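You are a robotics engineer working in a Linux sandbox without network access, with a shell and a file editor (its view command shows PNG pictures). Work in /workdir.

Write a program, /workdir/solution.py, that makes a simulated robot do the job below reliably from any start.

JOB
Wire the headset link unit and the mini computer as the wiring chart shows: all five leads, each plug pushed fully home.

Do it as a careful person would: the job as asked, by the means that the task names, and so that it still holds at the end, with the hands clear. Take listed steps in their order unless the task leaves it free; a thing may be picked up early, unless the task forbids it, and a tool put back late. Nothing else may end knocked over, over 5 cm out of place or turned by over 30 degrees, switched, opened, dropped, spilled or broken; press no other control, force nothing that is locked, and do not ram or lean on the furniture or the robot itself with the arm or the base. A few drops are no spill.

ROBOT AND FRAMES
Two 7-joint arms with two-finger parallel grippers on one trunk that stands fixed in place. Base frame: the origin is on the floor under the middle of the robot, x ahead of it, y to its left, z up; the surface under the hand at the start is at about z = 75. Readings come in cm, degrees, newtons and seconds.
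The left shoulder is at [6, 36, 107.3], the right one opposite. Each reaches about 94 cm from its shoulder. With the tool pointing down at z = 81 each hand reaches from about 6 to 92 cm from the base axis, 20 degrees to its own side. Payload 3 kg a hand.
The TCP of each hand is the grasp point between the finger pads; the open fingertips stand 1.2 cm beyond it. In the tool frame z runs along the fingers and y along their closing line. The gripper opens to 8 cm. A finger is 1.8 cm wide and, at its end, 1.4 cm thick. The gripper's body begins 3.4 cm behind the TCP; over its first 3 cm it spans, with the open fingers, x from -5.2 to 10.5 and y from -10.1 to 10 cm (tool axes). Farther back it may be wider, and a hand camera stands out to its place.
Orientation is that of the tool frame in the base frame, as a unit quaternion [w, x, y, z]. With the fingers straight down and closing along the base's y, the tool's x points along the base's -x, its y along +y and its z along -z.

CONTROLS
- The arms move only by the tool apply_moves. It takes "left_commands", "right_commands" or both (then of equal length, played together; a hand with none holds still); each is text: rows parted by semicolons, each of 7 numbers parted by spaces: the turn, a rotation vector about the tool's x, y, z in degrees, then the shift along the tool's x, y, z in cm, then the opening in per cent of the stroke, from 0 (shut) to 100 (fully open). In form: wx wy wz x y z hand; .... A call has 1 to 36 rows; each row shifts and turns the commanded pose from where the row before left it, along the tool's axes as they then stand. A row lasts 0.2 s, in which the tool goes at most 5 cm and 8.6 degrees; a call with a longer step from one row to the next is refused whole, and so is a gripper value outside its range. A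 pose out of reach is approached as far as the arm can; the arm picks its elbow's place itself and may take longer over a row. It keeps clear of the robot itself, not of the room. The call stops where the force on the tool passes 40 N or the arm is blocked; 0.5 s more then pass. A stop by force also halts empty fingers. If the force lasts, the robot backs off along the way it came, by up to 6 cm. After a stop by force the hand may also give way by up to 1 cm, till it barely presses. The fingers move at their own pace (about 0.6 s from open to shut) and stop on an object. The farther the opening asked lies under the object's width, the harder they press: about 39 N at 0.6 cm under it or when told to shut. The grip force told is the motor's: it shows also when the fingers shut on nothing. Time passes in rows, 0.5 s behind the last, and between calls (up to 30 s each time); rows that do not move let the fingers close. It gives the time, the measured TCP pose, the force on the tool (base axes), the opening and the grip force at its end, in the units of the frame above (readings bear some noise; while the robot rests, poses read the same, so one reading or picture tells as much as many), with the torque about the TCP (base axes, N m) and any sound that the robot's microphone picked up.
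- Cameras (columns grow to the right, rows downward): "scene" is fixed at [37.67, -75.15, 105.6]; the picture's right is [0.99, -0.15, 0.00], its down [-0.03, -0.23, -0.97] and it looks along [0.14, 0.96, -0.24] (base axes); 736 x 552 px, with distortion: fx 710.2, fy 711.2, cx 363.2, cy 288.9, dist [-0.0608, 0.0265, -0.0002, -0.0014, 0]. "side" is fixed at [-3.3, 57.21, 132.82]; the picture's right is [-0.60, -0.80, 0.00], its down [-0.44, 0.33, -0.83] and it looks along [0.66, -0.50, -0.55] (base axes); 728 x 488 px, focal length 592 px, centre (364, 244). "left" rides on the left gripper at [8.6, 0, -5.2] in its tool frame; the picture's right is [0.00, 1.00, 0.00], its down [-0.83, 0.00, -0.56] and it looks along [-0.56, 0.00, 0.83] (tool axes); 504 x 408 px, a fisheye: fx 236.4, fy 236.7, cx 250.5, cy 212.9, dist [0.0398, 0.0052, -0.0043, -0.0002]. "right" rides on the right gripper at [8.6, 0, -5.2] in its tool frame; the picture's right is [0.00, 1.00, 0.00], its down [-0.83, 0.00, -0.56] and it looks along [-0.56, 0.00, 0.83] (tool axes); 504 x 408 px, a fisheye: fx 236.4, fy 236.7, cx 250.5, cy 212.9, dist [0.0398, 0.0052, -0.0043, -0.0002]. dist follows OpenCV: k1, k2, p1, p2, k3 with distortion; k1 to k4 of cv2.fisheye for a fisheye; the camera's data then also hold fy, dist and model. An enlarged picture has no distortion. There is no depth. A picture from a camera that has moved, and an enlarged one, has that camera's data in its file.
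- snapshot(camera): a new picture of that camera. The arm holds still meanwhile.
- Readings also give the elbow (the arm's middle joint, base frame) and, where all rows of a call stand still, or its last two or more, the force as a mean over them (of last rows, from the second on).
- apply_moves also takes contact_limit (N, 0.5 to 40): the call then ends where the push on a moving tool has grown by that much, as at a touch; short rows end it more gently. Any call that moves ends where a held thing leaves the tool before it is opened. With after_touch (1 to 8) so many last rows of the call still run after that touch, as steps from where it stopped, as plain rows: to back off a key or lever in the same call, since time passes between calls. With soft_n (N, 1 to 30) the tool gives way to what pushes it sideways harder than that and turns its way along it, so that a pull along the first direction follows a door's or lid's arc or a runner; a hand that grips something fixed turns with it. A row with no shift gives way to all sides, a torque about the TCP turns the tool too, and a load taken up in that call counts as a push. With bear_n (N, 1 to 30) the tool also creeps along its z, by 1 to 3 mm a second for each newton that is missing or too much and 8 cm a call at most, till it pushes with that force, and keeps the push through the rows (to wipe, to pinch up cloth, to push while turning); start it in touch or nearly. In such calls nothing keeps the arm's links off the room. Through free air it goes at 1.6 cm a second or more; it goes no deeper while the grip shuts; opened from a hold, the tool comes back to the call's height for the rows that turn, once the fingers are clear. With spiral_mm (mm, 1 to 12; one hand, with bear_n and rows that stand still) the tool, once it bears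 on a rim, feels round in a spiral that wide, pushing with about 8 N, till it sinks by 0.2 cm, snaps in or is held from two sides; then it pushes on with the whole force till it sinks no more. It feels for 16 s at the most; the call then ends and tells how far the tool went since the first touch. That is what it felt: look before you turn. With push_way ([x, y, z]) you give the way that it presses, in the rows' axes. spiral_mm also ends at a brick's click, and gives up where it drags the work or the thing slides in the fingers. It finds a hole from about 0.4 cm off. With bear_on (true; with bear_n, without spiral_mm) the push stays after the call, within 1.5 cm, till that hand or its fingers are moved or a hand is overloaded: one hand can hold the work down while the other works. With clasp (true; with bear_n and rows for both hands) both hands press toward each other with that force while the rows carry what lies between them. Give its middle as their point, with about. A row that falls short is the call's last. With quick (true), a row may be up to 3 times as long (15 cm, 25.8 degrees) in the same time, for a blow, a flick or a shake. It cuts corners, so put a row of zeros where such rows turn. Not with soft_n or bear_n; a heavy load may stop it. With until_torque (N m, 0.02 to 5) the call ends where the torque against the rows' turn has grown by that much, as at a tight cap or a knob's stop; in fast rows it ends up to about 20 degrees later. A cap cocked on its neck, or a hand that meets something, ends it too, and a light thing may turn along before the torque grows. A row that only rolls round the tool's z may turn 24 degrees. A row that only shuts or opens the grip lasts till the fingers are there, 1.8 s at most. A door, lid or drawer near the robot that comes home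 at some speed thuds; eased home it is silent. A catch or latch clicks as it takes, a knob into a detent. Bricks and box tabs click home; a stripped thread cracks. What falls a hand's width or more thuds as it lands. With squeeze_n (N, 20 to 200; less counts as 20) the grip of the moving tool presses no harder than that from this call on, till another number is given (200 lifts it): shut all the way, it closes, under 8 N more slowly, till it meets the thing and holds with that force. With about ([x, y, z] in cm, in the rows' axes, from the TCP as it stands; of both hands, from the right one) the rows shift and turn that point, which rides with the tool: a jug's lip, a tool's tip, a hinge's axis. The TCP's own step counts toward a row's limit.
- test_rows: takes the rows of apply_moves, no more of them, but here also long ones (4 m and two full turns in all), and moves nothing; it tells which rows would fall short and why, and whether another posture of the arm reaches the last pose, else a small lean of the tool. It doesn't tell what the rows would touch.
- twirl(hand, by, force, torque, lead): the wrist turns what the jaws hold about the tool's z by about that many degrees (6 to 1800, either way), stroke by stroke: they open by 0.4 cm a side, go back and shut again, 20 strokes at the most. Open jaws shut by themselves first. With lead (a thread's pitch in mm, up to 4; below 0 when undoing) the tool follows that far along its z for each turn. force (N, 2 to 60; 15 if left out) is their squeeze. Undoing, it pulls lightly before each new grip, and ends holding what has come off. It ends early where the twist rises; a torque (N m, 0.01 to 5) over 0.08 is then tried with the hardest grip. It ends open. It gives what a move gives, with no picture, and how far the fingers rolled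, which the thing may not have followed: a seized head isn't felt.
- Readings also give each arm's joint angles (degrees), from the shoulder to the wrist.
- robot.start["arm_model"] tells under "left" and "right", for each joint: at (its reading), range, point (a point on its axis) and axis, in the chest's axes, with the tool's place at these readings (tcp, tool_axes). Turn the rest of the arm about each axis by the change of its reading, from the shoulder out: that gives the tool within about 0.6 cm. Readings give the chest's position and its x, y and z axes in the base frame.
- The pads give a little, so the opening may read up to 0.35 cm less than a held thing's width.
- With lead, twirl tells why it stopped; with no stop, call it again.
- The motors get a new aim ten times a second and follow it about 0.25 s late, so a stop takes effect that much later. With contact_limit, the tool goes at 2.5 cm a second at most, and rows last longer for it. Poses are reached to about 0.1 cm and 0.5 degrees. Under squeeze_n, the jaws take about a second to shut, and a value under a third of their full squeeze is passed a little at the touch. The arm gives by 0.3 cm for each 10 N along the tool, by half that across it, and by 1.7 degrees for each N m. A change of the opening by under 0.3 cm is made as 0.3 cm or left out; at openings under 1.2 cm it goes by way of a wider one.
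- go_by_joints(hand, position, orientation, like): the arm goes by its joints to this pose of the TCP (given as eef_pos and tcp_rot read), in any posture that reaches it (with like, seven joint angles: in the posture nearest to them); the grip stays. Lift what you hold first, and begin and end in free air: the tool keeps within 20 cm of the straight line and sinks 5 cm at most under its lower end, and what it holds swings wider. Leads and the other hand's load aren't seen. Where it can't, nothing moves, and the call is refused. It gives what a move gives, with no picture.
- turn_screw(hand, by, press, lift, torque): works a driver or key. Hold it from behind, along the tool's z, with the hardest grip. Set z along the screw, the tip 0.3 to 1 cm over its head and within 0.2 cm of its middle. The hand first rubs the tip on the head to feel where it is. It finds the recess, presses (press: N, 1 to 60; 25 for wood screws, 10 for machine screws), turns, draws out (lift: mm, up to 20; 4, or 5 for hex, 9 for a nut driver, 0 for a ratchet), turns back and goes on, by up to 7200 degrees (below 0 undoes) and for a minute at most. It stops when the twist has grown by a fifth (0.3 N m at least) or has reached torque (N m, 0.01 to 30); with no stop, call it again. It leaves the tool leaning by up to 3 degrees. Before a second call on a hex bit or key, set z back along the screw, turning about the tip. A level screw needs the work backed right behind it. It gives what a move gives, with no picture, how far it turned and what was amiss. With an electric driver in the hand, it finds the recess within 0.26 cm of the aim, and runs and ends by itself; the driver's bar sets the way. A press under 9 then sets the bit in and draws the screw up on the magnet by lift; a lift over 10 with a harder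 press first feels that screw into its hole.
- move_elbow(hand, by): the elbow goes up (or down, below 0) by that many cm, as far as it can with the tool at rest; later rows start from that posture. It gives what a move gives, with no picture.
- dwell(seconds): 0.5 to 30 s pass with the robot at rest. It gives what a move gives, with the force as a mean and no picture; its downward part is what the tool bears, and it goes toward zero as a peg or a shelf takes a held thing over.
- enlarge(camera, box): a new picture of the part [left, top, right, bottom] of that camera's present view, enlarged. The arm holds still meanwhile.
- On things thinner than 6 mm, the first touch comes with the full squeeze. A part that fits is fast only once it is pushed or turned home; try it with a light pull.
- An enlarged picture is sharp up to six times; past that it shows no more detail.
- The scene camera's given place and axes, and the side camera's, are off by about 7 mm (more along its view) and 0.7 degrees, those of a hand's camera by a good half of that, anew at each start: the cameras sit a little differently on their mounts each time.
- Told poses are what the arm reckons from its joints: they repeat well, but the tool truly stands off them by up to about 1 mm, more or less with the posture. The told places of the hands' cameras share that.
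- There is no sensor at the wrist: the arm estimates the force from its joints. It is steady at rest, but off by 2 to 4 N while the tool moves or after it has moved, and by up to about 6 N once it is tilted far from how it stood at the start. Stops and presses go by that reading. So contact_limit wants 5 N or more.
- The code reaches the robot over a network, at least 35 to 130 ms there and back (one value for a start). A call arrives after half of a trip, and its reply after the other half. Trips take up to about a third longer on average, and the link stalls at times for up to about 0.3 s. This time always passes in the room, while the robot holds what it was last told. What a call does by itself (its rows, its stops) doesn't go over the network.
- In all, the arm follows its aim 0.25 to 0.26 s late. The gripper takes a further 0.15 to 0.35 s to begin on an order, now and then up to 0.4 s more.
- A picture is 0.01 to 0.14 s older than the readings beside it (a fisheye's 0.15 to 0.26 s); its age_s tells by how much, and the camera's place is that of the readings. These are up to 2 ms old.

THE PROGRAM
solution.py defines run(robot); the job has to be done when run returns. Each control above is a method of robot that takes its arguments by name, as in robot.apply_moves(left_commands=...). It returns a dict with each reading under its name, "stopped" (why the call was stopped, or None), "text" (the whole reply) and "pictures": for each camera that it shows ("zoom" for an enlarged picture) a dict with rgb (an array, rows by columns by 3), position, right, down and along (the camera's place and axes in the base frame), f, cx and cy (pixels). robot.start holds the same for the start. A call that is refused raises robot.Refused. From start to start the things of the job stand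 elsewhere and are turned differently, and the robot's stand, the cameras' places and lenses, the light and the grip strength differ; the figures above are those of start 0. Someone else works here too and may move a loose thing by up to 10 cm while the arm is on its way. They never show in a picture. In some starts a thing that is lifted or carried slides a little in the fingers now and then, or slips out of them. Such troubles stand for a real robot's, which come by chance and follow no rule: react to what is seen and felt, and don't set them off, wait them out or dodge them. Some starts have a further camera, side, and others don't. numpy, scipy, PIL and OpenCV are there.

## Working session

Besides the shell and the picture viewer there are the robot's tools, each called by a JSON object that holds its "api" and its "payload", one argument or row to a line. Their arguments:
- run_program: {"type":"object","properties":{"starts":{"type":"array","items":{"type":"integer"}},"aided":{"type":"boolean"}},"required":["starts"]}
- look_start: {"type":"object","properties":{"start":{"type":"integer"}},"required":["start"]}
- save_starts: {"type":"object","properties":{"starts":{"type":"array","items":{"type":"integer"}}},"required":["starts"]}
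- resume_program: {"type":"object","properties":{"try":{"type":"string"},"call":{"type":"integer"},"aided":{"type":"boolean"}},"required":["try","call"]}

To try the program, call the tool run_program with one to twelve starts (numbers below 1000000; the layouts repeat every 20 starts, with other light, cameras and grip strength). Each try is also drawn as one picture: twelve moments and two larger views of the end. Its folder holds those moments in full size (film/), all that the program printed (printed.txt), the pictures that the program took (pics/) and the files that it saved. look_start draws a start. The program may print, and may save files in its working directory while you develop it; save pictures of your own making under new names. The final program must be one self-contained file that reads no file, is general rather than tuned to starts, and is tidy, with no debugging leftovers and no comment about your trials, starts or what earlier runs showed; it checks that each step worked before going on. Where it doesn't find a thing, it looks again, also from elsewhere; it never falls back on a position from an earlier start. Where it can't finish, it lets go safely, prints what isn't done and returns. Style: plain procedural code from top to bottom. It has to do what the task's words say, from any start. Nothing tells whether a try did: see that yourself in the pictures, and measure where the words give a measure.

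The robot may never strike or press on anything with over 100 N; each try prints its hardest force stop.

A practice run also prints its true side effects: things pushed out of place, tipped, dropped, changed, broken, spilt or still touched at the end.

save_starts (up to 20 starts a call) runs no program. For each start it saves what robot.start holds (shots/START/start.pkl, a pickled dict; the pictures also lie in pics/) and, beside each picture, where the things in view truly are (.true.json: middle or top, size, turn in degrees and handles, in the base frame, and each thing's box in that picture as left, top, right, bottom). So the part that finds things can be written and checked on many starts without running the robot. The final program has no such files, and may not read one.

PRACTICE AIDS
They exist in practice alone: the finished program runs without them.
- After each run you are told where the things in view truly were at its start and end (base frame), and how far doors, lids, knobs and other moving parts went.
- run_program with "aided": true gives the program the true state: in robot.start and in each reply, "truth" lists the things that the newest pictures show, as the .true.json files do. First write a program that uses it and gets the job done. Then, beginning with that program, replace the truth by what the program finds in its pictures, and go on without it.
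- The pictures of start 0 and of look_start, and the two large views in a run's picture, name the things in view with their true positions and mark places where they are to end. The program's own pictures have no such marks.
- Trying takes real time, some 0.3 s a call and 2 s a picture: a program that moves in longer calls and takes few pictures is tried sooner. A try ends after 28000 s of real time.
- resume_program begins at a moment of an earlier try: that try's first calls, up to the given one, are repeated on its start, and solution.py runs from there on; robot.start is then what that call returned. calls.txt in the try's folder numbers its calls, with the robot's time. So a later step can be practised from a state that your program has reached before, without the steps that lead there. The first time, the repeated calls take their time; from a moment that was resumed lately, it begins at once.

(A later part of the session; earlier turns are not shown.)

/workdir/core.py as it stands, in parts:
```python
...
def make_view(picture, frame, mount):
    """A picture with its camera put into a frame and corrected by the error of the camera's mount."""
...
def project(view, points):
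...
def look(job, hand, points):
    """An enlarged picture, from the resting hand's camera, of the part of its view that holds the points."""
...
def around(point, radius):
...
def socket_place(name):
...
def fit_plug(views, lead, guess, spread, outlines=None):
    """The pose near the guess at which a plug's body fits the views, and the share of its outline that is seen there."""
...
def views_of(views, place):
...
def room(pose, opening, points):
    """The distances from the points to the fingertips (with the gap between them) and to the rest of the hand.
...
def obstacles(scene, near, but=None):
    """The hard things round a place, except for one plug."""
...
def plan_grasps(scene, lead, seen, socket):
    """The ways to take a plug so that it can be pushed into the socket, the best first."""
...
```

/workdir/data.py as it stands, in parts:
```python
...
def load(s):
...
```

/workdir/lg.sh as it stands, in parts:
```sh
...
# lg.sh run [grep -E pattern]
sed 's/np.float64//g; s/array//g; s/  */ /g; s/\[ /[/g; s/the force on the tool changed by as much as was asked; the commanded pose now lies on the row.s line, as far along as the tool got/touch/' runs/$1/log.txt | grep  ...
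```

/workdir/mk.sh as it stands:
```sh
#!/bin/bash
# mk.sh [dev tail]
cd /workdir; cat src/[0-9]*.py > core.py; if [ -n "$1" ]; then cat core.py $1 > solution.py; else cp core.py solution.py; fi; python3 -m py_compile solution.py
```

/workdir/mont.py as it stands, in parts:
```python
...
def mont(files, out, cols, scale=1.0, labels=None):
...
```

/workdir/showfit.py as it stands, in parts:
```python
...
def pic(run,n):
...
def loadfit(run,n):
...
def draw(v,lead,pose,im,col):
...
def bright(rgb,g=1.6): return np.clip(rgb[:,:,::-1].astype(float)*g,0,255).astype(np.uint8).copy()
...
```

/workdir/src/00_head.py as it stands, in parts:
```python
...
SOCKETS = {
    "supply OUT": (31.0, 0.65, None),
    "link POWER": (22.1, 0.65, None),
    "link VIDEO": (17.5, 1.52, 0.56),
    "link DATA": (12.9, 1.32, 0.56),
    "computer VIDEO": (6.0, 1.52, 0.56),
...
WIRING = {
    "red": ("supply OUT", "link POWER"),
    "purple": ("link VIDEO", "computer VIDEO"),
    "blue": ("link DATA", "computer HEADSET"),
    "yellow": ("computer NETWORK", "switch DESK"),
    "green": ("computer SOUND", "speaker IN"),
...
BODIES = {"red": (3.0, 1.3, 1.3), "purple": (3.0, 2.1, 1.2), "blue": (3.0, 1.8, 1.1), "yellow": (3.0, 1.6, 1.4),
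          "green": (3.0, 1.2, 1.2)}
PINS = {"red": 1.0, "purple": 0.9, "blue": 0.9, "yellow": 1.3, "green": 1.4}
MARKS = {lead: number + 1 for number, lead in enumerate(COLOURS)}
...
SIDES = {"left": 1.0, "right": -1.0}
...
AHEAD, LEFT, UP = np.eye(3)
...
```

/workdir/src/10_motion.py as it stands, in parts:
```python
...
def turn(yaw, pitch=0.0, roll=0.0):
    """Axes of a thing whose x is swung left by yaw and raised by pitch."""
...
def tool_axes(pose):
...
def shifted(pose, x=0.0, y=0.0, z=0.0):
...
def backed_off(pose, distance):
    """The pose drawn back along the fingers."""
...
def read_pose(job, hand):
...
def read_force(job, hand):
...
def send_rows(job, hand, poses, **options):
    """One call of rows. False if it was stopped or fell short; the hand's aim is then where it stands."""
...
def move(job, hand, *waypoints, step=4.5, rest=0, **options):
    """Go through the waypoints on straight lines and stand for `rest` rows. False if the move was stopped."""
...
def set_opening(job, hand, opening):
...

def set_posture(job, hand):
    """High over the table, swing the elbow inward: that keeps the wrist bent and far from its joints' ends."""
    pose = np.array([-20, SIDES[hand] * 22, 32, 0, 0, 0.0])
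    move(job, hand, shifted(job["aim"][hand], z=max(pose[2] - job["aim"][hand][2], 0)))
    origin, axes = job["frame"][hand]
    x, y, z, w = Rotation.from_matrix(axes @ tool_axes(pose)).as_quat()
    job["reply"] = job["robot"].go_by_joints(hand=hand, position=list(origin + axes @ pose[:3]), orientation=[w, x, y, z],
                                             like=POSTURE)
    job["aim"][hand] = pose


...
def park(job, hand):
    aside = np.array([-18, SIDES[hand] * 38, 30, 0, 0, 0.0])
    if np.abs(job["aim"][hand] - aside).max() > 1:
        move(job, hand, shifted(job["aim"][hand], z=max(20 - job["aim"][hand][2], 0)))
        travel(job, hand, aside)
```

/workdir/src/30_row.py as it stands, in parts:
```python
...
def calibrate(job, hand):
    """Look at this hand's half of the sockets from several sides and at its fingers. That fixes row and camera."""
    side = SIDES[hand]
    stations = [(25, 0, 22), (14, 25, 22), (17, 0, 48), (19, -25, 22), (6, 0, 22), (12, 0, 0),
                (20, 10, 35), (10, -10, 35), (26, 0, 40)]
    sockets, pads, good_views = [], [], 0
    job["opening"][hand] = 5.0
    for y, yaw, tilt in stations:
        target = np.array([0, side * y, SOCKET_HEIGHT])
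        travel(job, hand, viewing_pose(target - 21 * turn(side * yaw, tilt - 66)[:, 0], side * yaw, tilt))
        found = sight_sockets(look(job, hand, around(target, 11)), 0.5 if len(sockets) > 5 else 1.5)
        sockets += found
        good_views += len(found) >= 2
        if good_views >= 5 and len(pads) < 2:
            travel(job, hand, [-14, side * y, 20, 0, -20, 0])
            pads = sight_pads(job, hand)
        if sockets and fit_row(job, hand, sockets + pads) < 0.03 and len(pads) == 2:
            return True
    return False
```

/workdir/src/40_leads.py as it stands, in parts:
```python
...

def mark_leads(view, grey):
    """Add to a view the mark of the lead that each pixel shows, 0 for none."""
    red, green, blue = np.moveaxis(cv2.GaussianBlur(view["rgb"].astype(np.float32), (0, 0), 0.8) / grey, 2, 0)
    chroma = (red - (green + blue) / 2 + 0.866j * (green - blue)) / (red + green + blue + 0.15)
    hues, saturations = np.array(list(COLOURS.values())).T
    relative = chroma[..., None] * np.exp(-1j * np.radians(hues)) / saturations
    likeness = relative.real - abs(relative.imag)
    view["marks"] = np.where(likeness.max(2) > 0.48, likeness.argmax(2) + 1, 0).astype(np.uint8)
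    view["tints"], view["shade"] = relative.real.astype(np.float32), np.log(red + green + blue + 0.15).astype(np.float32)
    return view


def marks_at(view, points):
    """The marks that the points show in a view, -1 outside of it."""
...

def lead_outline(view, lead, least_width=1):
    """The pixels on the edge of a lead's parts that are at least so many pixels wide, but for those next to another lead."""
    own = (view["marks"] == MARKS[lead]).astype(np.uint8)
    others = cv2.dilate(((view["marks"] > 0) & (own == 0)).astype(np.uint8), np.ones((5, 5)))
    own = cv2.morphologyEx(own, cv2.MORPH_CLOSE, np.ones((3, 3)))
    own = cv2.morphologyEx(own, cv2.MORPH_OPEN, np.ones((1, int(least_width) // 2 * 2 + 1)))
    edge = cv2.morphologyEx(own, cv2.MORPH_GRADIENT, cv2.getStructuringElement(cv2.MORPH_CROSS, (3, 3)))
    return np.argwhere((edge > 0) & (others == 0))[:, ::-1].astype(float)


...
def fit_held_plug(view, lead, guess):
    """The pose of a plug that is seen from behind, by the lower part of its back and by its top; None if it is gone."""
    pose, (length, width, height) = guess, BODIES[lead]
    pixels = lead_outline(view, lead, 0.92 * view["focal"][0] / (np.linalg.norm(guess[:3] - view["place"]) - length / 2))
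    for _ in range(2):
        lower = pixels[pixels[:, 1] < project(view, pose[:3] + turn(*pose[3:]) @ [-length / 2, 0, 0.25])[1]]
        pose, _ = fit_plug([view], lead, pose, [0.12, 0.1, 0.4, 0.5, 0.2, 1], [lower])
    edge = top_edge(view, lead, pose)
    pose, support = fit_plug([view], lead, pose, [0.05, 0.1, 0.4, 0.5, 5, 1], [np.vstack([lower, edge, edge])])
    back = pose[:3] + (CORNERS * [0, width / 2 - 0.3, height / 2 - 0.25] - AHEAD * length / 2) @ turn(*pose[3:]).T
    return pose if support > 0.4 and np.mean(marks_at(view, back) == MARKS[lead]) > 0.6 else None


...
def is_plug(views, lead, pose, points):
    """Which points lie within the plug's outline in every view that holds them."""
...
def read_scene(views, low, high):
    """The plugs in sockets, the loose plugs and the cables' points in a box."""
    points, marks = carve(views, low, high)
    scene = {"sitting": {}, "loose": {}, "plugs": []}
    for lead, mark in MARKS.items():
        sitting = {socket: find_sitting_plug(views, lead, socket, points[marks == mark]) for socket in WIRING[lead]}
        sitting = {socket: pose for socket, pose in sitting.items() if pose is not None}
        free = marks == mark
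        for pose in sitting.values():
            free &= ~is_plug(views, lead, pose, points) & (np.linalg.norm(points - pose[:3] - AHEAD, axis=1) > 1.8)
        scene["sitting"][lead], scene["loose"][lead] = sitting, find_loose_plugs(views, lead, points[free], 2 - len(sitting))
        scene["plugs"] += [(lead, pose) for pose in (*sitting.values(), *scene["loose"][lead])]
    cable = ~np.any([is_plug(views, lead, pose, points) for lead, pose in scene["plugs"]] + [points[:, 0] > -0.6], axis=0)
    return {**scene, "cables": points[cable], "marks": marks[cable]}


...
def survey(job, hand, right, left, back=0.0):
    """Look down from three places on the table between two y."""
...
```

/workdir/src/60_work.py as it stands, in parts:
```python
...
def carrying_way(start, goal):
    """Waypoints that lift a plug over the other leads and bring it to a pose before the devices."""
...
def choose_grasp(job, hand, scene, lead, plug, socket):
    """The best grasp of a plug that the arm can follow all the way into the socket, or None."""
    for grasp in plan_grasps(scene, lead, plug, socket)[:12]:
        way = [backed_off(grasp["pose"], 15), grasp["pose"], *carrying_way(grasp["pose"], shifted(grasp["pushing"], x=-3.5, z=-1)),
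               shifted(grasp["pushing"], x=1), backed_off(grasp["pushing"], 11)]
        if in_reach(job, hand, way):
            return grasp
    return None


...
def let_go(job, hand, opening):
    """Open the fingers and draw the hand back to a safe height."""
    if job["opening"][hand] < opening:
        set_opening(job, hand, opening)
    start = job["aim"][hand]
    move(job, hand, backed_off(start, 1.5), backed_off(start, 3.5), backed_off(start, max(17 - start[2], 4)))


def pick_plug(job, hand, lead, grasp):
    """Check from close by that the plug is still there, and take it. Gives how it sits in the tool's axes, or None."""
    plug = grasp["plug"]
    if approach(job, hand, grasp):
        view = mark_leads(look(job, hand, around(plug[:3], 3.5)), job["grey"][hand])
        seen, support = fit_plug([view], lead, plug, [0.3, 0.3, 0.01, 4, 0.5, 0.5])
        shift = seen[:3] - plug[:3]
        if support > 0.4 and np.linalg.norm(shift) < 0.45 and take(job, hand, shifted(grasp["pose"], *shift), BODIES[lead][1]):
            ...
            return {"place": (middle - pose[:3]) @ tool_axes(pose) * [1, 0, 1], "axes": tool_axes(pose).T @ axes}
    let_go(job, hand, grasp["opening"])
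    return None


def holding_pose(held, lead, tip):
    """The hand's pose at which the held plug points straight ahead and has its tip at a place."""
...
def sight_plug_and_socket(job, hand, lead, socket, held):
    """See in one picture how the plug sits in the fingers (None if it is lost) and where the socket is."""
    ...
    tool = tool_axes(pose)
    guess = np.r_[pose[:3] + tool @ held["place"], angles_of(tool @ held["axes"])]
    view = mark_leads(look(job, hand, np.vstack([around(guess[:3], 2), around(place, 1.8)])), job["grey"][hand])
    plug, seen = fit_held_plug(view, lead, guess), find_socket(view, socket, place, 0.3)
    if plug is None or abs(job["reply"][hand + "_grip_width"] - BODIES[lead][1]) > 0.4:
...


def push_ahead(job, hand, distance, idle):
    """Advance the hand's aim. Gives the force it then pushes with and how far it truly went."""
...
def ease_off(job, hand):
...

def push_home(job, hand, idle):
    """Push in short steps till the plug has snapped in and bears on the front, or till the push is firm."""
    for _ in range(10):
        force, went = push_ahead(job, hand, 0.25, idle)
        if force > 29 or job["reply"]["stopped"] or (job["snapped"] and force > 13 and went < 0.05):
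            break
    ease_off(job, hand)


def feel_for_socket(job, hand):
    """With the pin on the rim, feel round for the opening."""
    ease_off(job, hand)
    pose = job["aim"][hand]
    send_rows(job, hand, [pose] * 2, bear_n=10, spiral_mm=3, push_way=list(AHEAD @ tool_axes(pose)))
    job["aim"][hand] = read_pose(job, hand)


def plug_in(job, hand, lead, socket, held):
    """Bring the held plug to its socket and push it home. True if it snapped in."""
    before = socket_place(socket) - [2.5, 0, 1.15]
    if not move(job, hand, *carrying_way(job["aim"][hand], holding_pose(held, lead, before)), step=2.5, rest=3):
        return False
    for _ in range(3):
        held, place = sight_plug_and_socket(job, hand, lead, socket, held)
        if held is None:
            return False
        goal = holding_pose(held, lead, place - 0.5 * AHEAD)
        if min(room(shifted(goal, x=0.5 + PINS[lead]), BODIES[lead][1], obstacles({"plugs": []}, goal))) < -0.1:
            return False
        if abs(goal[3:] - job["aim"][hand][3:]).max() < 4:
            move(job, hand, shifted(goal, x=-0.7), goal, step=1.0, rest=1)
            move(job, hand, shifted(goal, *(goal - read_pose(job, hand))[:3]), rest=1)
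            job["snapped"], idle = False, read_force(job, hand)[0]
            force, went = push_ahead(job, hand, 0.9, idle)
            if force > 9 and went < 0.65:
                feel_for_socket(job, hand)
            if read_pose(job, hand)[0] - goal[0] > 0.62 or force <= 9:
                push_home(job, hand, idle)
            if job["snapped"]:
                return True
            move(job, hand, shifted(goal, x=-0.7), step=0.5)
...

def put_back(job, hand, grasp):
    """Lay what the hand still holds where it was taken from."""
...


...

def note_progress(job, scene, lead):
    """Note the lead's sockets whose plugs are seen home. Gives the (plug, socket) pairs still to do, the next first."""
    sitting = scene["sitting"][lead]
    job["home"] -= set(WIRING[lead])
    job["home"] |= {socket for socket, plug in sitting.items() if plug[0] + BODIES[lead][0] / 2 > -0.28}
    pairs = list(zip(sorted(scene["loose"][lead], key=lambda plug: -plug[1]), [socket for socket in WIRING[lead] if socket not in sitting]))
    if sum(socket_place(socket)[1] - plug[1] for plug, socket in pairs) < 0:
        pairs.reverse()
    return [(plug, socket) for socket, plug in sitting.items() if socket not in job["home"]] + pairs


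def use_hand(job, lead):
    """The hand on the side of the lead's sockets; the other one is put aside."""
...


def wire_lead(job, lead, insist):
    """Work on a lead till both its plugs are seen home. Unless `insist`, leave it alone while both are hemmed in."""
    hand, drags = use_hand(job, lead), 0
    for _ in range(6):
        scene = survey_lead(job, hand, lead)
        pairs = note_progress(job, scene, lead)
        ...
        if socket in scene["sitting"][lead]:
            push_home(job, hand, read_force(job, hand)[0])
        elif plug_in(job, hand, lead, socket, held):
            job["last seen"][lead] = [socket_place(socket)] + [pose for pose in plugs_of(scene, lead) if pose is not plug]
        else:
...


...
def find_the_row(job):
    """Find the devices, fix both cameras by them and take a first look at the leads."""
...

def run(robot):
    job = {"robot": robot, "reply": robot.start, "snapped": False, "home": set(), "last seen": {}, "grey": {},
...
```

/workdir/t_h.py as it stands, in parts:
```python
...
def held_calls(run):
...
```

View /workdir/v/a.png

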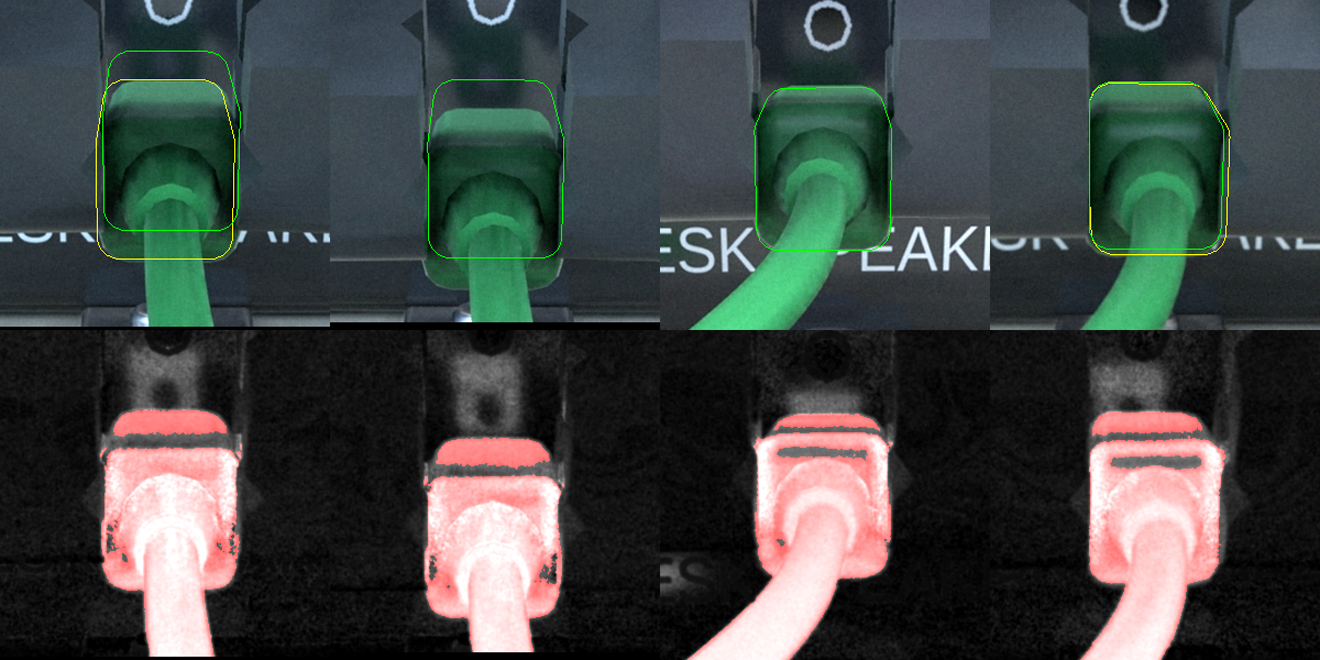

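```bash
cd /workdir && python3 - <<'E'
p='src/40_leads.py'; s=open(p).read()
s=s.replace('''def mark_leads(view, grey):
    """Add to a view the mark of the lead that each pixel shows, 0 for none."""
    red, green, blue = np.moveaxis(cv2.GaussianBlur(view["rgb"].astype(np.float32), (0, 0), 0.8) / grey, 2, 0)
    chroma = (red - (green + blue) / 2 + 0.866j * (green - blue)) / (red + green + blue + 0.15)
''','''def mark_leads(view, grey, blur=0.8, dark=0.15):
    """Add to a view the mark of the lead that each pixel shows, 0 for none. Under `dark` colours count for less."""
    red, green, blue = np.moveaxis(cv2.GaussianBlur(view["rgb"].astype(np.float32), (0, 0), blur) / grey, 2, 0)
    chroma = (red - (green + blue) / 2 + 0.866j * (green - blue)) / (red + green + blue + dark)
''')
s=s.replace('''def lead_outline(view, lead, least_width=1):
    """The pixels on the edge of a lead's parts that are at least so many pixels wide, but for those next to another lead."""
''','''def lead_outline(view, lead, gap=2, least_width=1):
    """The pixels on the edge of a lead, with its gaps filled and its narrow parts left out, but not next to another lead."""
''')
s=s.replace('cv2.MORPH_CLOSE, np.ones((3, 3)))','cv2.MORPH_CLOSE, np.ones((int(gap) // 2 * 2 + 1,) * 2))')
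s=s.replace('''    pixels = lead_outline(view, lead, 0.92 * view["focal"][0] / (np.linalg.norm(guess[:3] - view["place"]) - length / 2))
''','''    scale = view["focal"][0] / (np.linalg.norm(guess[:3] - view["place"]) - length / 2)
    pixels = lead_outline(view, lead, 0.2 * scale, 0.9 * scale)
''')
s=s.replace('''    return pose if support > 0.4 and np.mean(marks_at(view, back) == MARKS[lead]) > 0.6 else None''','''    return pose if support > 0.4 and np.mean(marks_at(view, back) == MARKS[lead]) > 0.45 else None''')
open(p,'w').write(s)
E
./mk.sh dev2.py; cat > t_h2.py <<'E'
import sys,glob,os
from t_h import *
from multiprocessing import Pool
def one(a):
    run,n=a; F=loadfit(run,n); v=F['view']; g=F['grey']['left' if F['lead'] in('red','purple','blue') else 'right']
    mark_leads(v,g,1.5,0.04); r=fit_held_plug(v,F['lead'],F['guess'])
    im=bright(v['rgb'],2.0)
    if r is not None: draw(v,F['lead'],r,im,(0,255,0))
    else: draw(v,F['lead'],F['guess'],im,(0,0,255))
    c=project(v,F['guess'][:3]).astype(int); im=cv2.copyMakeBorder(im,200,200,200,200,0)
    return run,n,F['lead'],F['guess'],F['fit'][0],r,im[c[1]+60:c[1]+340,c[0]+60:c[0]+340][::-1,::-1].copy()
def tip(p,lead): return p[:3]+turn(*p[3:])[:,0]*(1.5+PINS[lead])
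if __name__=='__main__':
    runs=[os.path.basename(d) for pat in sys.argv[1:] for d in sorted(glob.glob('runs/'+pat))]
    R=Pool(4).map(one,[(r,n) for r in runs for n in held_calls(r)])
    R.sort(key=lambda r:r[2])
    for run,n,lead,g,old,r,_ in R: print(run,n,lead[:3],'old',tip(old,lead)-tip(g,lead),'new',None if r is None else (tip(r,lead)-tip(g,lead),round(r[4]-g[4],1)))
    mont([r[-1] for r in R],'v/a.png',9,0.6,[r[0][-2:]+':%d'%r[1] for r in R])
E
nproc; python3 t_h2.py '013_*' | sed 's/np.float64//; s/array//'
```

```text
2
013_start0 62 blu old [ 0.01 -0.04  0.01] new (([-0.04, -0.04,  0.03]), (-0.0))
013_start0 87 blu old [-0.13 -0.03  0.02] new (([-0.18, -0.03,  0.03]), (-0.3))
013_start19 63 blu old [-0.    0.01  0.02] new (([-0.07,  0.01,  0.03]), (-0.2))
013_start19 90 blu old [-0.01  0.03 -0.02] new (([-0.05,  0.03, -0.02]), (0.0))
013_start6 116 blu old [-0.23  0.01  0.06] new (([-0.29,  0.01,  0.06]), (-0.7))
013_start6 142 blu old [-0.04 -0.03  0.04] new (([-0.1 , -0.03,  0.06]), (0.1))
013_start8 68 blu old [-0.12  0.01  0.04] new (([-0.06,  0.02,  0.03]), (0.0))
013_start8 93 blu old [-0.09  0.03  0.07] new (([-0.14,  0.03,  0.08]), (0.1))
013_start0 174 gre old [ 0.23 -0.05  0.29] new (([ 0.15, -0.04, -0.01]), (0.1))
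013_start0 185 gre old [0. 0. 0.] new (([-0.04,  0.02, -0.29]), (-0.8))
013_start0 204 gre old [ 0.22 -0.02 -0.  ] new (([ 0.19, -0.02,  0.01]), (0.4))
013_start0 233 gre old [ 0.18 -0.03 -0.04] new (([ 0.11, -0.03, -0.05]), (-0.6))
013_start19 123 gre old [ 0.1   0.02 -0.02] new (([ 0.06,  0.02, -0.01]), (-0.5))
013_start19 151 gre old [0.1  0.01 0.05] new (([0.05, 0.01, 0.06]), (0.7))
013_start6 176 gre old [ 0.18 -0.01 -0.01] new (([ 0.16, -0.01,  0.  ]), (0.4))
013_start6 203 gre old [0. 0. 0.] new (([0.16, 0.01, 0.04]), (0.5))
013_start6 222 gre old [ 0.28 -0.02  0.01] new (([ 0.25, -0.02,  0.03]), (0.8))
013_start8 273 gre old [-0.05  0.02  0.01] new (([-0.11,  0.04,  0.02]), (-1.3))
013_start8 299 gre old [ 0.29 -0.01 -0.  ] new (([ 0.24,  0.01, -0.  ]), (0.2))
013_start0 117 pur old [0.03 0.01 0.01] new (([0.01, 0.02, 0.01]), (0.5))
013_start0 142 pur old [0.05 0.   0.  ] new (([ 0.04, -0.  ,  0.  ]), (0.2))
013_start19 188 pur old [-0.02  0.02  0.02] new (([-0.04,  0.01,  0.02]), (0.2))
013_start19 227 pur old [-0.26  0.06 -0.  ] new (([-0.31,  0.06,  0.02]), (-1.5))
013_start6 317 pur old [0.02 0.01 0.09] new (([0.01, 0.01, 0.09]), (0.6))
013_start6 344 pur old [-0.01  0.01  0.02] new (([-0.02,  0.01,  0.02]), (0.3))
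013_start8 197 pur old [-0.02  0.02  0.04] new (([0.03, 0.02, 0.04]), (0.2))
013_start8 238 pur old [0.35 0.04 0.07] new (([0.12, 0.05, 0.07]), (-0.1))
013_start0 268 red old [-0.02 -0.01  0.03] new (([-0.07, -0.02,  0.04]), (-0.4))
013_start0 293 red old [ 0.2  -0.02 -0.02] new (([ 0.17, -0.01, -0.  ]), (1.4))
013_start19 259 red old [ 0.09  0.02 -0.01] new (([ 0.04,  0.02, -0.01]), (-1.0))
013_start19 284 red old [ 0.15  0.01 -0.01] new (([0.1 , 0.  , 0.01]), (0.4))
013_start6 60 red old [0.03 0.02 0.01] new (([-0.01,  0.02,  0.02]), (0.2))
013_start6 85 red old [-0.07  0.05  0.02] new (([-0.11,  0.05,  0.02]), (-0.8))
013_start8 123 red old [-0.11  0.01  0.04] new (([-0.13,  0.01,  0.05]), (-0.5))
013_start8 148 red old [0.02 0.04 0.07] new (([0.03, 0.04, 0.07]), (0.4))
013_start0 327 yel old [ 0.05 -0.05  0.29] new (([ 0.03, -0.06,  0.34]), (8.9))
013_start0 329 yel old [ 0.03  0.01 -0.06] new None
013_start0 355 yel old [ 0.03 -0.05  0.03] new (([-0.03, -0.04,  0.04]), (-0.3))
013_start19 318 yel old [-0.21 -0.    0.47] new (([-0.22, -0.  ,  0.48]), (9.7))
013_start19 320 yel old [-0.07 -0.01  0.03] new (([-0.11, -0.01,  0.06]), (-0.2))
013_start19 346 yel old [ 0.02 -0.01  0.04] new (([-0.02, -0.01,  0.04]), (-0.4))
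013_start6 256 yel old [ 0.27 -0.    0.03] new (([ 0.22, -0.  ,  0.03]), (1.0))
013_start6 283 yel old [-0.19 -0.    0.02] new (([-0.24,  0.  ,  0.02]), (-0.6))
013_start8 333 yel old [-0.02  0.03  0.01] new (([-0.05,  0.03,  0.03]), (0.4))
013_start8 366 yel old [-0.1   0.04  0.05] new (([-0.16,  0.05,  0.06]), (-0.5))
```

View /workdir/v/a.png

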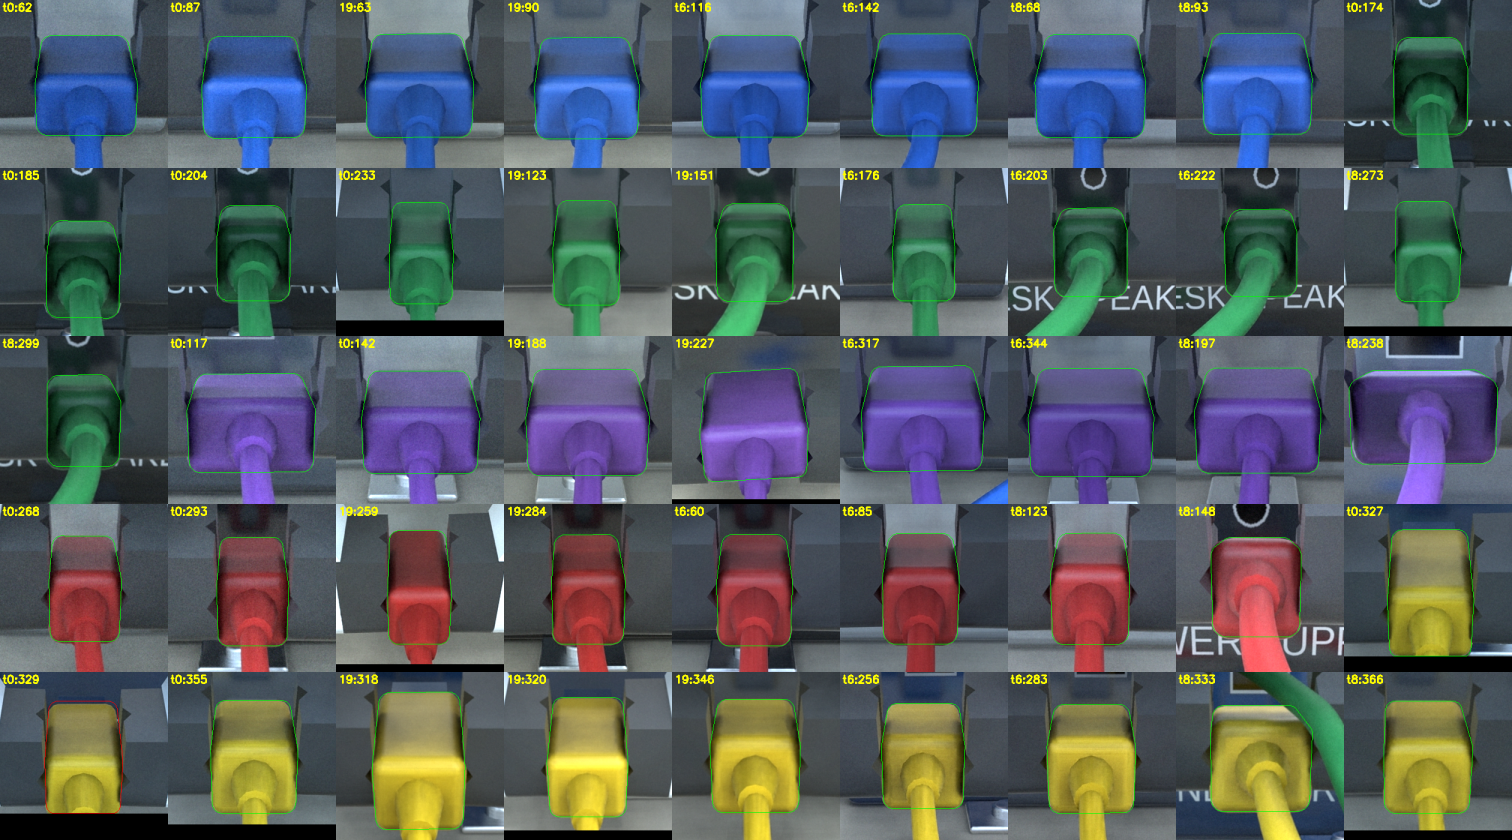

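```bash
cd /workdir && cat > sv.py <<'E'
import sys,glob,os,pickle
from showfit import *
def loadsurvey(run,n):
    S=pickle.load(open(f'runs/{run}/survey{n:03d}.pkl','rb'))
    for v in S['views']: v['rgb']=pic(run,v['n']); mark_leads(v,S['grey'])
    return S
def surveys(run): return sorted(int(os.path.basename(f)[6:-4]) for f in glob.glob(f'runs/{run}/survey*.pkl'))
def runs(*pats): return [os.path.basename(d) for pat in pats for d in sorted(glob.glob('runs/'+pat))]
BGR={'red':(0,0,220),'purple':(200,0,150),'blue':(255,120,0),'yellow':(0,190,220),'green':(0,160,0)}
def topview(sc,im=None,s=12):
    if im is None: im=np.full((38*s,84*s,3),255,np.uint8)
    P=lambda p:(int((42-p[1])*s),int((2-p[0])*s))
    for lead in WIRING:
        for p in sc['cables'][sc['marks']==MARKS[lead]]: cv2.circle(im,P(p),1,BGR[lead],-1)
    for lead,pose in sc['plugs']:
        c=pose[:3]+(np.array([[1,1,0],[1,-1,0],[-1,-1,0],[-1,1,0]])*BODIES[lead]/2)@turn(*pose[3:]).T
        cv2.polylines(im,[np.array([P(q) for q in c])],True,BGR[lead],2)
    for x in range(0,-36,-5): cv2.putText(im,str(x),P([x,42]),0,0.4,(0,0,0)); cv2.line(im,P([x,42]),P([x,-42]),(220,220,220))
    return im
E
cat > t_l.py <<'E'
from sv import *
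im=None
for run in runs('013_*'):
    for n in surveys(run):
        sc=pickle.load(open(f'runs/{run}/survey{n:03d}.pkl','rb'))['scene']
        for lead in WIRING:
            if len(sc['sitting'][lead])==2:
                k=sc['marks']==MARKS[lead]; im=topview({'cables':sc['cables'][k][::3],'marks':sc['marks'][k][::3],'plugs':[]},im)
cv2.imwrite('v/a.png',im)
E
python3 t_l.py
```

```text
(no output)
```

View /workdir/v/a.png

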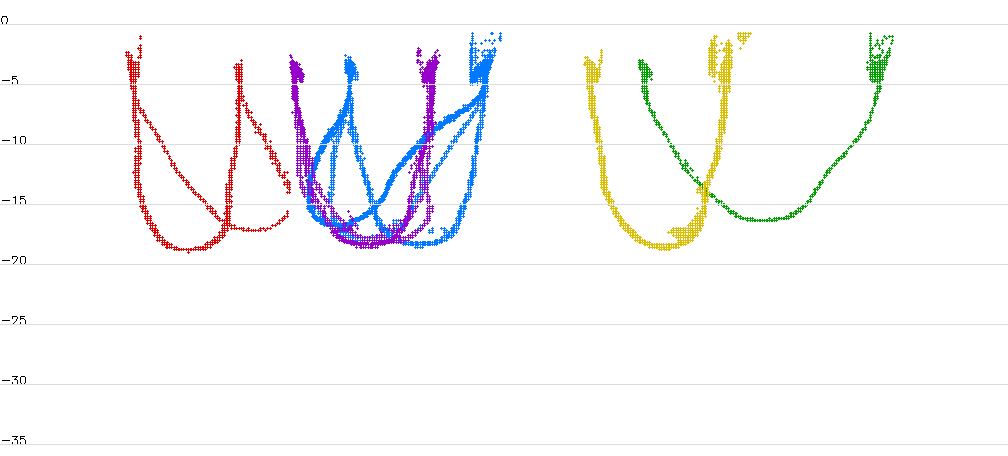

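```bash
cd /workdir && cat > t_s.py <<'E'
from sv import *
from multiprocessing import Pool
def est(views,lead,socket,shift=0):
    guess = np.r_[socket_place(socket) - AHEAD * (BODIES[lead][0] / 2 + shift), 0, 0, 0]
    views=views_of(views,guess[:3]); outl=[]
    for v in views:
        px=lead_outline(v,lead); a,b=project(v,[guess[:3]-AHEAD*0.2,guess[:3]+AHEAD])
        outl.append(px[(px-a)@(b-a)<0])
    pose,sup=fit_plug(views,lead,guess,[0.5,0.03,0.02,0.5,0.2,0.5],outl)
    return pose[0]+1.5,sup
def one(a):
    run,n=a; S=loadsurvey(run,n); out=[]
    for lead in WIRING:
        for so,p in S['scene']['sitting'][lead].items():
            out.append((so,p[0]+1.5,*est(S['views'],lead,so,0.1),est(S['views'],lead,so,0.5)[0],est(S['views'],lead,so,-0.4)[0]))
    return out
R=sum(Pool(2).map(one,[(r,n) for r in runs('013_*') for n in surveys(r)]),[])
for so in SOCKETS:
    A=np.array([r[1:] for r in R if r[0]==so])
    if len(A): print('%-17s'%so,len(A),'mean',A.mean(0),'min',A.min(0),'max',A.max(0))
E
time python3 t_s.py
```

```text
supply OUT        6 mean [ 0.15 -0.43  0.49 -0.71 -0.19] min [ 0.09 -0.46  0.46 -0.78 -0.22] max [ 0.25 -0.4   0.51 -0.63 -0.15]
link POWER        15 mean [-0.14 -0.35  0.4  -0.65  0.01] min [-0.31 -0.43  0.32 -0.7  -0.04] max [-0.05 -0.19  0.49 -0.55  0.06]
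link VIDEO        13 mean [ 0.02  0.06  0.39 -0.4   0.07] min [-0.03 -0.01  0.35 -0.51 -0.  ] max [ 0.08  0.13  0.42 -0.21  0.16]
link DATA         22 mean [ 0.03 -0.13  0.42 -0.54  0.04] min [-0.04 -0.21  0.36 -0.61 -0.02] max [ 0.08  0.05  0.46 -0.12  0.11]
computer VIDEO    6 mean [ 0.1   0.    0.36 -0.35  0.02] min [ 0.04 -0.05  0.35 -0.42 -0.03] max [ 0.16  0.05  0.38 -0.25  0.05]
computer HEADSET  22 mean [ 0.15 -0.19  0.37 -0.55 -0.01] min [ 0.08 -0.36  0.31 -0.62 -0.07] max [ 0.29 -0.01  0.43 -0.45  0.09]
computer NETWORK  5 mean [-0.01 -0.29  0.41 -0.62 -0.13] min [-0.05 -0.36  0.39 -0.7  -0.17] max [ 0.04 -0.24  0.42 -0.58 -0.09]
computer SOUND    21 mean [-0.06 -0.48  0.52 -0.76 -0.24] min [-0.19 -0.62  0.47 -0.89 -0.35] max [-0.01 -0.3   0.56 -0.67 -0.13]
switch DESK       9 mean [-0.1  -0.32  0.44 -0.64 -0.12] min [-0.4  -0.4   0.39 -0.72 -0.19] max [-0.   -0.21  0.46 -0.59 -0.04]
speaker IN        5 mean [ 0.2  -0.52  0.46 -0.77 -0.26] min [ 0.15 -0.59  0.43 -0.84 -0.28] max [ 0.25 -0.48  0.47 -0.71 -0.25]
real	0m21.083s
user	0m35.750s
sys	0m1.667s
```

```bash
cd /workdir && python3 - <<'E'
def sub(p,a,b):
    s=open(p).read(); assert a in s,(p,a); open(p,'w').write(s.replace(a,b))
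sub('src/40_leads.py','''    cable = ~np.any([is_plug(views, lead, pose, points) for lead, pose in scene["plugs"]] + [points[:, 0] > -0.6], axis=0)
''','''    cable = points[:, 0] < -0.6
    for lead, pose in scene["plugs"]:
        cable &= ~(is_plug(views, lead, pose, points) & (marks == MARKS[lead]))
''')
sub('src/30_row.py','(17, 0, 48)','(17, 0, 38)')
sub('src/30_row.py','(26, 0, 40)','(26, 0, 35)')
sub('src/10_motion.py','''def set_posture(job, hand):''','''def rise(job, hand):
    """Lift the empty hand beyond any cable's reach. If one is caught on the fingers, slacken it and twist out of it."""
    start = job["aim"][hand]
    if start[2] < 8:
        move(job, hand, backed_off(start, 1.5), backed_off(start, (8.5 - start[2]) / np.cos(np.radians(start[4]))), step=2)
    job["opening"][hand] = 8.0
    for twist in (35, -35, 70, -70, 0):
        pose = job["aim"][hand]
        if pose[2] > 21.5 or move(job, hand, shifted(pose, x=min(-9 - pose[0], 0), z=22 - pose[2]), step=0.5, contact_limit=10):
            return
        slack = shifted(job["aim"][hand], z=min(max(12 - job["aim"][hand][2], -4), 0))
        move(job, hand, slack, [*slack[:3], twist, 0, 0], step=1.0)


def set_posture(job, hand):''')
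sub('src/10_motion.py','''    move(job, hand, shifted(job["aim"][hand], z=max(pose[2] - job["aim"][hand][2], 0)))
''','''    rise(job, hand)
    move(job, hand, shifted(job["aim"][hand], z=max(pose[2] - job["aim"][hand][2], 0)))
''')
sub('src/10_motion.py','''        move(job, hand, shifted(job["aim"][hand], z=max(20 - job["aim"][hand][2], 0)))
''','''        rise(job, hand)
''')
p='src/60_work.py'
sub(p,'''    for grasp in plan_grasps(scene, lead, plug, socket)[:12]:
''','''    untried = [grasp for grasp in plan_grasps(scene, lead, plug, socket)
               if not any((abs(grasp["pose"] - pose) < [0.4, 0.4, 0.4, 4, 4, 4]).all() for pose in job["failed grasps"])]
    for grasp in untried[:12]:
''')
sub(p,'''    """Open the fingers and draw the hand back to a safe height."""
    if job["opening"][hand] < opening:
        set_opening(job, hand, opening)
    start = job["aim"][hand]
    move(job, hand, backed_off(start, 1.5), backed_off(start, 3.5), backed_off(start, max(17 - start[2], 4)))
''','''    """Open the fingers no more than there is room for, and draw the hand back."""
    if job["opening"][hand] < opening:
        set_opening(job, hand, opening)
    rise(job, hand)
''')
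sub(p,'''    let_go(job, hand, grasp["opening"])
    return None
''','''    job["failed grasps"].append(grasp["pose"])
    let_go(job, hand, grasp["opening"])
    return None
''')
sub(p,'''    view = mark_leads(look(job, hand, np.vstack([around(guess[:3], 2), around(place, 1.8)])), job["grey"][hand])
''','''    view = look(job, hand, np.vstack([around(guess[:3], 2.7), around(place, 1.8)]))
    mark_leads(view, job["grey"][hand], blur=1.5, dark=0.04)
''')
s=open(p).read()
a=s.index('def push_home'); b=s.index('def put_back')
s=s[:a]+'''def push_home(job, hand, idle):
    """Push in short steps till the plug goes no farther under a firm push, then ease off."""
    stalls = 0
    for _ in range(12):
        force, went = push_ahead(job, hand, 0.25, idle)
        stalls = stalls + 1 if went < 0.04 else 0
        if force > 33 or job["reply"]["stopped"] or (force > 14 and stalls >= (1 if job["snapped"] else 2)):
            break
    ease_off(job, hand)


def feel_for_socket(job, hand):
    """With the pin on the rim, feel round for the opening."""
    pose = job["aim"][hand]
    send_rows(job, hand, [pose] * 2, bear_n=10, spiral_mm=3, push_way=list(AHEAD @ tool_axes(pose)))
    job["aim"][hand] = read_pose(job, hand)


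def insert(job, hand, goal):
    """From a pose that has the pin half a centimetre before the socket, push the plug in. True if it snapped in."""
    move(job, hand, shifted(goal, x=-0.7), goal, step=1.0, rest=1)
    move(job, hand, shifted(goal, *(goal - read_pose(job, hand))[:3]), rest=1)
    job["snapped"], idle = False, read_force(job, hand)[0]
    push_ahead(job, hand, 0.65, idle)
    push_home(job, hand, idle)
    if not job["snapped"] and read_pose(job, hand)[0] - goal[0] < 1.0:
        feel_for_socket(job, hand)
        push_home(job, hand, idle)
    if not job["snapped"]:
        move(job, hand, shifted(job["aim"][hand], x=goal[0] - 0.7 - job["aim"][hand][0]), step=0.5)
    return job["snapped"]


def plug_in(job, hand, lead, socket, held):
    """Bring the held plug to its socket and push it home. True if it snapped in."""
    before = socket_place(socket) - [2.5, 0, 1.15]
    if not move(job, hand, *carrying_way(job["aim"][hand], holding_pose(held, lead, before)), step=2.5, rest=3):
        return False
    for _ in range(4):
        held, place = sight_plug_and_socket(job, hand, lead, socket, held)
        if held is None:
            return False
        goal = holding_pose(held, lead, place - 0.5 * AHEAD)
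        if min(room(shifted(goal, x=0.5 + PINS[lead]), BODIES[lead][1], obstacles({"plugs": []}, goal))) < -0.1:
            return False
        if abs(goal[3:] - job["aim"][hand][3:]).max() < 4 and insert(job, hand, goal):
            return True
        move(job, hand, holding_pose(held, lead, before), step=1.0, rest=3)
    return False


'''+s[b:]
a=s.index('def note_progress'); b=s.index('def use_hand')
s=s[:a]+'''def note_progress(job, scene, lead):
    """Strike off plugs that are no longer seen home. Gives the lead's (plug, socket) pairs still to do, the next first."""
    sitting = scene["sitting"][lead]
    job["home"] -= {socket for socket in WIRING[lead] if socket not in sitting or sitting[socket][0] + BODIES[lead][0] / 2 < -0.5}
    pairs = list(zip(sorted(scene["loose"][lead], key=lambda plug: -plug[1]), [socket for socket in WIRING[lead] if socket not in sitting]))
    if sum(socket_place(socket)[1] - plug[1] for plug, socket in pairs) < 0:
        pairs.reverse()
    return [(plug, socket) for socket, plug in sitting.items() if socket not in job["home"]] + pairs


'''+s[b:]
s=s.replace('''    for _ in range(6):
        scene = survey_lead''','''    for _ in range(8):
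        scene = survey_lead''')
s=s.replace('''            push_home(job, hand, read_force(job, hand)[0])
        elif plug_in(job, hand, lead, socket, held):
''','''            job["snapped"] = False
            push_home(job, hand, read_force(job, hand)[0])
            if job["snapped"] or read_pose(job, hand)[0] - holding_pose(held, lead, socket_place(socket))[0] > PINS[lead] - 0.25:
                job["home"].add(socket)
        elif plug_in(job, hand, lead, socket, held):
            job["home"].add(socket)
''')
a=s.index('def run(robot)')
s=s[:a]+'''def cover(job, lead, other):
    """How close to the plugs of another lead a lead's loop will lie once it is plugged in."""
    left, right = (socket_place(socket)[1] for socket in WIRING[lead])
    round_the_loop = np.linspace(0, np.pi, 40)
    loop = np.c_[-3 - (17.5 - (left - right) / 5) * np.sin(round_the_loop), (left + right) / 2 + (left - right) / 2 * np.cos(round_the_loop)]
    return sum(max(6 - np.linalg.norm(loop - plug[:2] + [0.5, 0], axis=1).min(), 0) ** 2 for plug in job["last seen"].get(other, []))


def best_order(job, leads):
    """The order in which finished leads get least in the way of the later ones."""
    covers = {pair: cover(job, *pair) for pair in itertools.permutations(leads, 2)}
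    return min(itertools.permutations(leads), key=lambda order: sum(covers[pair] for pair in itertools.combinations(order, 2)))


def check_all(job):
    """Look over all sockets once more."""
    for leads in (("red", "purple", "blue"), ("yellow", "green")):
        hand = use_hand(job, leads[0])
        ys = [socket_place(socket)[1] for lead in leads for socket in WIRING[lead]]
        scene = survey(job, hand, min(ys) - 4, max(ys) + 4)
        for lead in leads:
            note_progress(job, scene, lead)


def open_leads(job):
    return [lead for lead in WIRING if not job["home"] >= set(WIRING[lead])]


def run(robot):
    job = {"robot": robot, "reply": robot.start, "snapped": False, "home": set(), "last seen": {}, "failed grasps": [],
           "grey": {}, "aim": {}, "frame": {}, "mount": {}, "opening": {}, "camera axes": {}}
    for hand in SIDES:
        job["frame"][hand], job["mount"][hand], job["opening"][hand] = (np.zeros(3), np.eye(3)), np.zeros(6), 8.0
        job["aim"][hand] = read_pose(job, hand)
        camera = make_view(robot.start["pictures"][hand], job["frame"][hand], job["mount"][hand])
        job["camera axes"][hand] = tool_axes(job["aim"][hand]).T @ camera["axes"]
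    if find_the_row(job):
        for round_number in range(4):
            leads = open_leads(job)
            while leads:
                lead, *leads = best_order(job, leads)
                wire_lead(job, lead, insist=round_number > 0)
            if not open_leads(job):
                check_all(job)
            if not open_leads(job):
                break
    for hand in SIDES:
        park(job, hand)
    missing = [f"{lead} lead to {socket}" for lead in WIRING for socket in WIRING[lead] if socket not in job["home"]]
    print("Not done: " + ", ".join(missing) if missing else "All five leads are plugged home.")
'''
open(p,'w').write(s)
E
./mk.sh dev2.py; cat data.py; cat > t_o.py <<'E'
from sv import *
from data import truth
import json
# clean flags with the new cable rule
for run in runs('013_*'):
    for n in surveys(run):
        S=loadsurvey(run,n); a=S['args']; back=a[2] if len(a)>2 else 0
        sc=read_scene(S['views'],[-34-back,a[0],0.1],[-0.1,a[1],7]); out=[]
        for lead in WIRING:
            for po,pn in zip(S['scene']['loose'][lead],sc['loose'][lead]):
                o=plan_grasps(S['scene'],lead,po,WIRING[lead][0]); w=plan_grasps(sc,lead,pn,WIRING[lead][0])
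                if o and w and (o[0]['clean']!=w[0]['clean'] or o[0]['score']-w[0]['score']>0.3): out.append((lead,pn[:2],round(o[0]['score'],1),round(w[0]['score'],1)))
        if out: print(run,n,out,flush=True)
E
time python3 t_o.py | sed 's/np.float64//g; s/array//g'
```

```text
import pickle, os, json, numpy as np
from core import *
np.set_printoptions(suppress=True,linewidth=200,precision=2)
RUNS={3:'008',7:'008',0:'009',6:'009',8:'009',13:'009',15:'009',19:'009'}
def load(s):
    d=f'runs/{RUNS[s]}_start{s}/'
    D=pickle.load(open(d+'scan.pkl','rb'))
    if os.path.exists(d+'cal.pkl'): D.update(pickle.load(open(d+'cal.pkl','rb')))
    for h in SIDES:
        D[h]=[make_view(v['picture'],D['frame'][h],D['mount'][h]) for v in D[h]]
        g=table_colour(D[h]); D[h+'grey']=g
        for v in D[h]: mark_leads(v,g)
    return D
PAL=np.array([[0,0,0],[0,0,255],[255,0,160],[255,160,0],[0,255,255],[0,255,0]],np.uint8)
def truth(s):
    T={}
    import glob
    for f in glob.glob(f'shots/{s}/pics/*.true.json'):
        for t in json.load(open(f))['things']:
            if t['name'].endswith('plug'): T[(t['name'],tuple(t['centre']))]=t
    return list(T.values())
013_start6 195 [('yellow', ([-20.67, -12.66]), (-0.8), (-1.2))]
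013_start8 109 [('purple', ([-6.5 , 12.95]), (-2.0), (-2.6))]
013_start8 230 [('purple', ([-17.62,   9.44]), (-0.2), (-1.5))]
real	2m50.887s
user	3m11.714s
sys	0m2.563s
```

```bash
cd /workdir && cat > t_v.py <<'E'
from sv import *
run,n,lead=sys.argv[1],int(sys.argv[2]),sys.argv[3]
S=loadsurvey(run,n); a=S['args']; back=a[2] if len(a)>2 else 0
sc=read_scene(S['views'],[-34-back,a[0],0.1],[-0.1,a[1],7]) if len(sys.argv)>4 else S['scene']
ims=[]
for v in S['views']:
    im=bright(v['rgb'],1.4)
    for l,p in sc['plugs']: draw(v,l,p,im,(255,255,255))
    ims.append(im[::-1,::-1].copy())
mont(ims,'v/a.png',3,1.0)
t=topview(sc,s=18); cv2.imwrite('v/a.png',np.vstack([cv2.imread('v/a.png')[:,:1512],t[:560,:1512]]))
for p in sc['loose'][lead]:
    g=plan_grasps(sc,lead,p,WIRING[lead][1]); print(p,[(x['pose'],round(x['score'],2),x['clean']) for x in g[:2]])
E
python3 t_v.py 013_start8 325 yellow new | sed 's/np.float64//g; s/array//g'
```

```text
[-10.84  -9.62   0.82  -3.88  -3.77   1.08] [(([-11.63,  -9.57,   1.57,  -3.88,  18.  ,   0.  ]), (1.19), np.True_), (([-11.75,  -9.56,   1.61,  -3.88,  24.  ,   0.  ]), (1.13), np.True_)]
[-11.35 -15.87   0.83  -3.97   0.64  -9.81] [(([-12.33, -16.03,   1.64,  22.03,  29.  ,   0.  ]), (0.03), np.True_), (([-12.39, -16.27,   1.64,   9.03,  29.  ,   0.  ]), (-0.15), np.True_)]
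```

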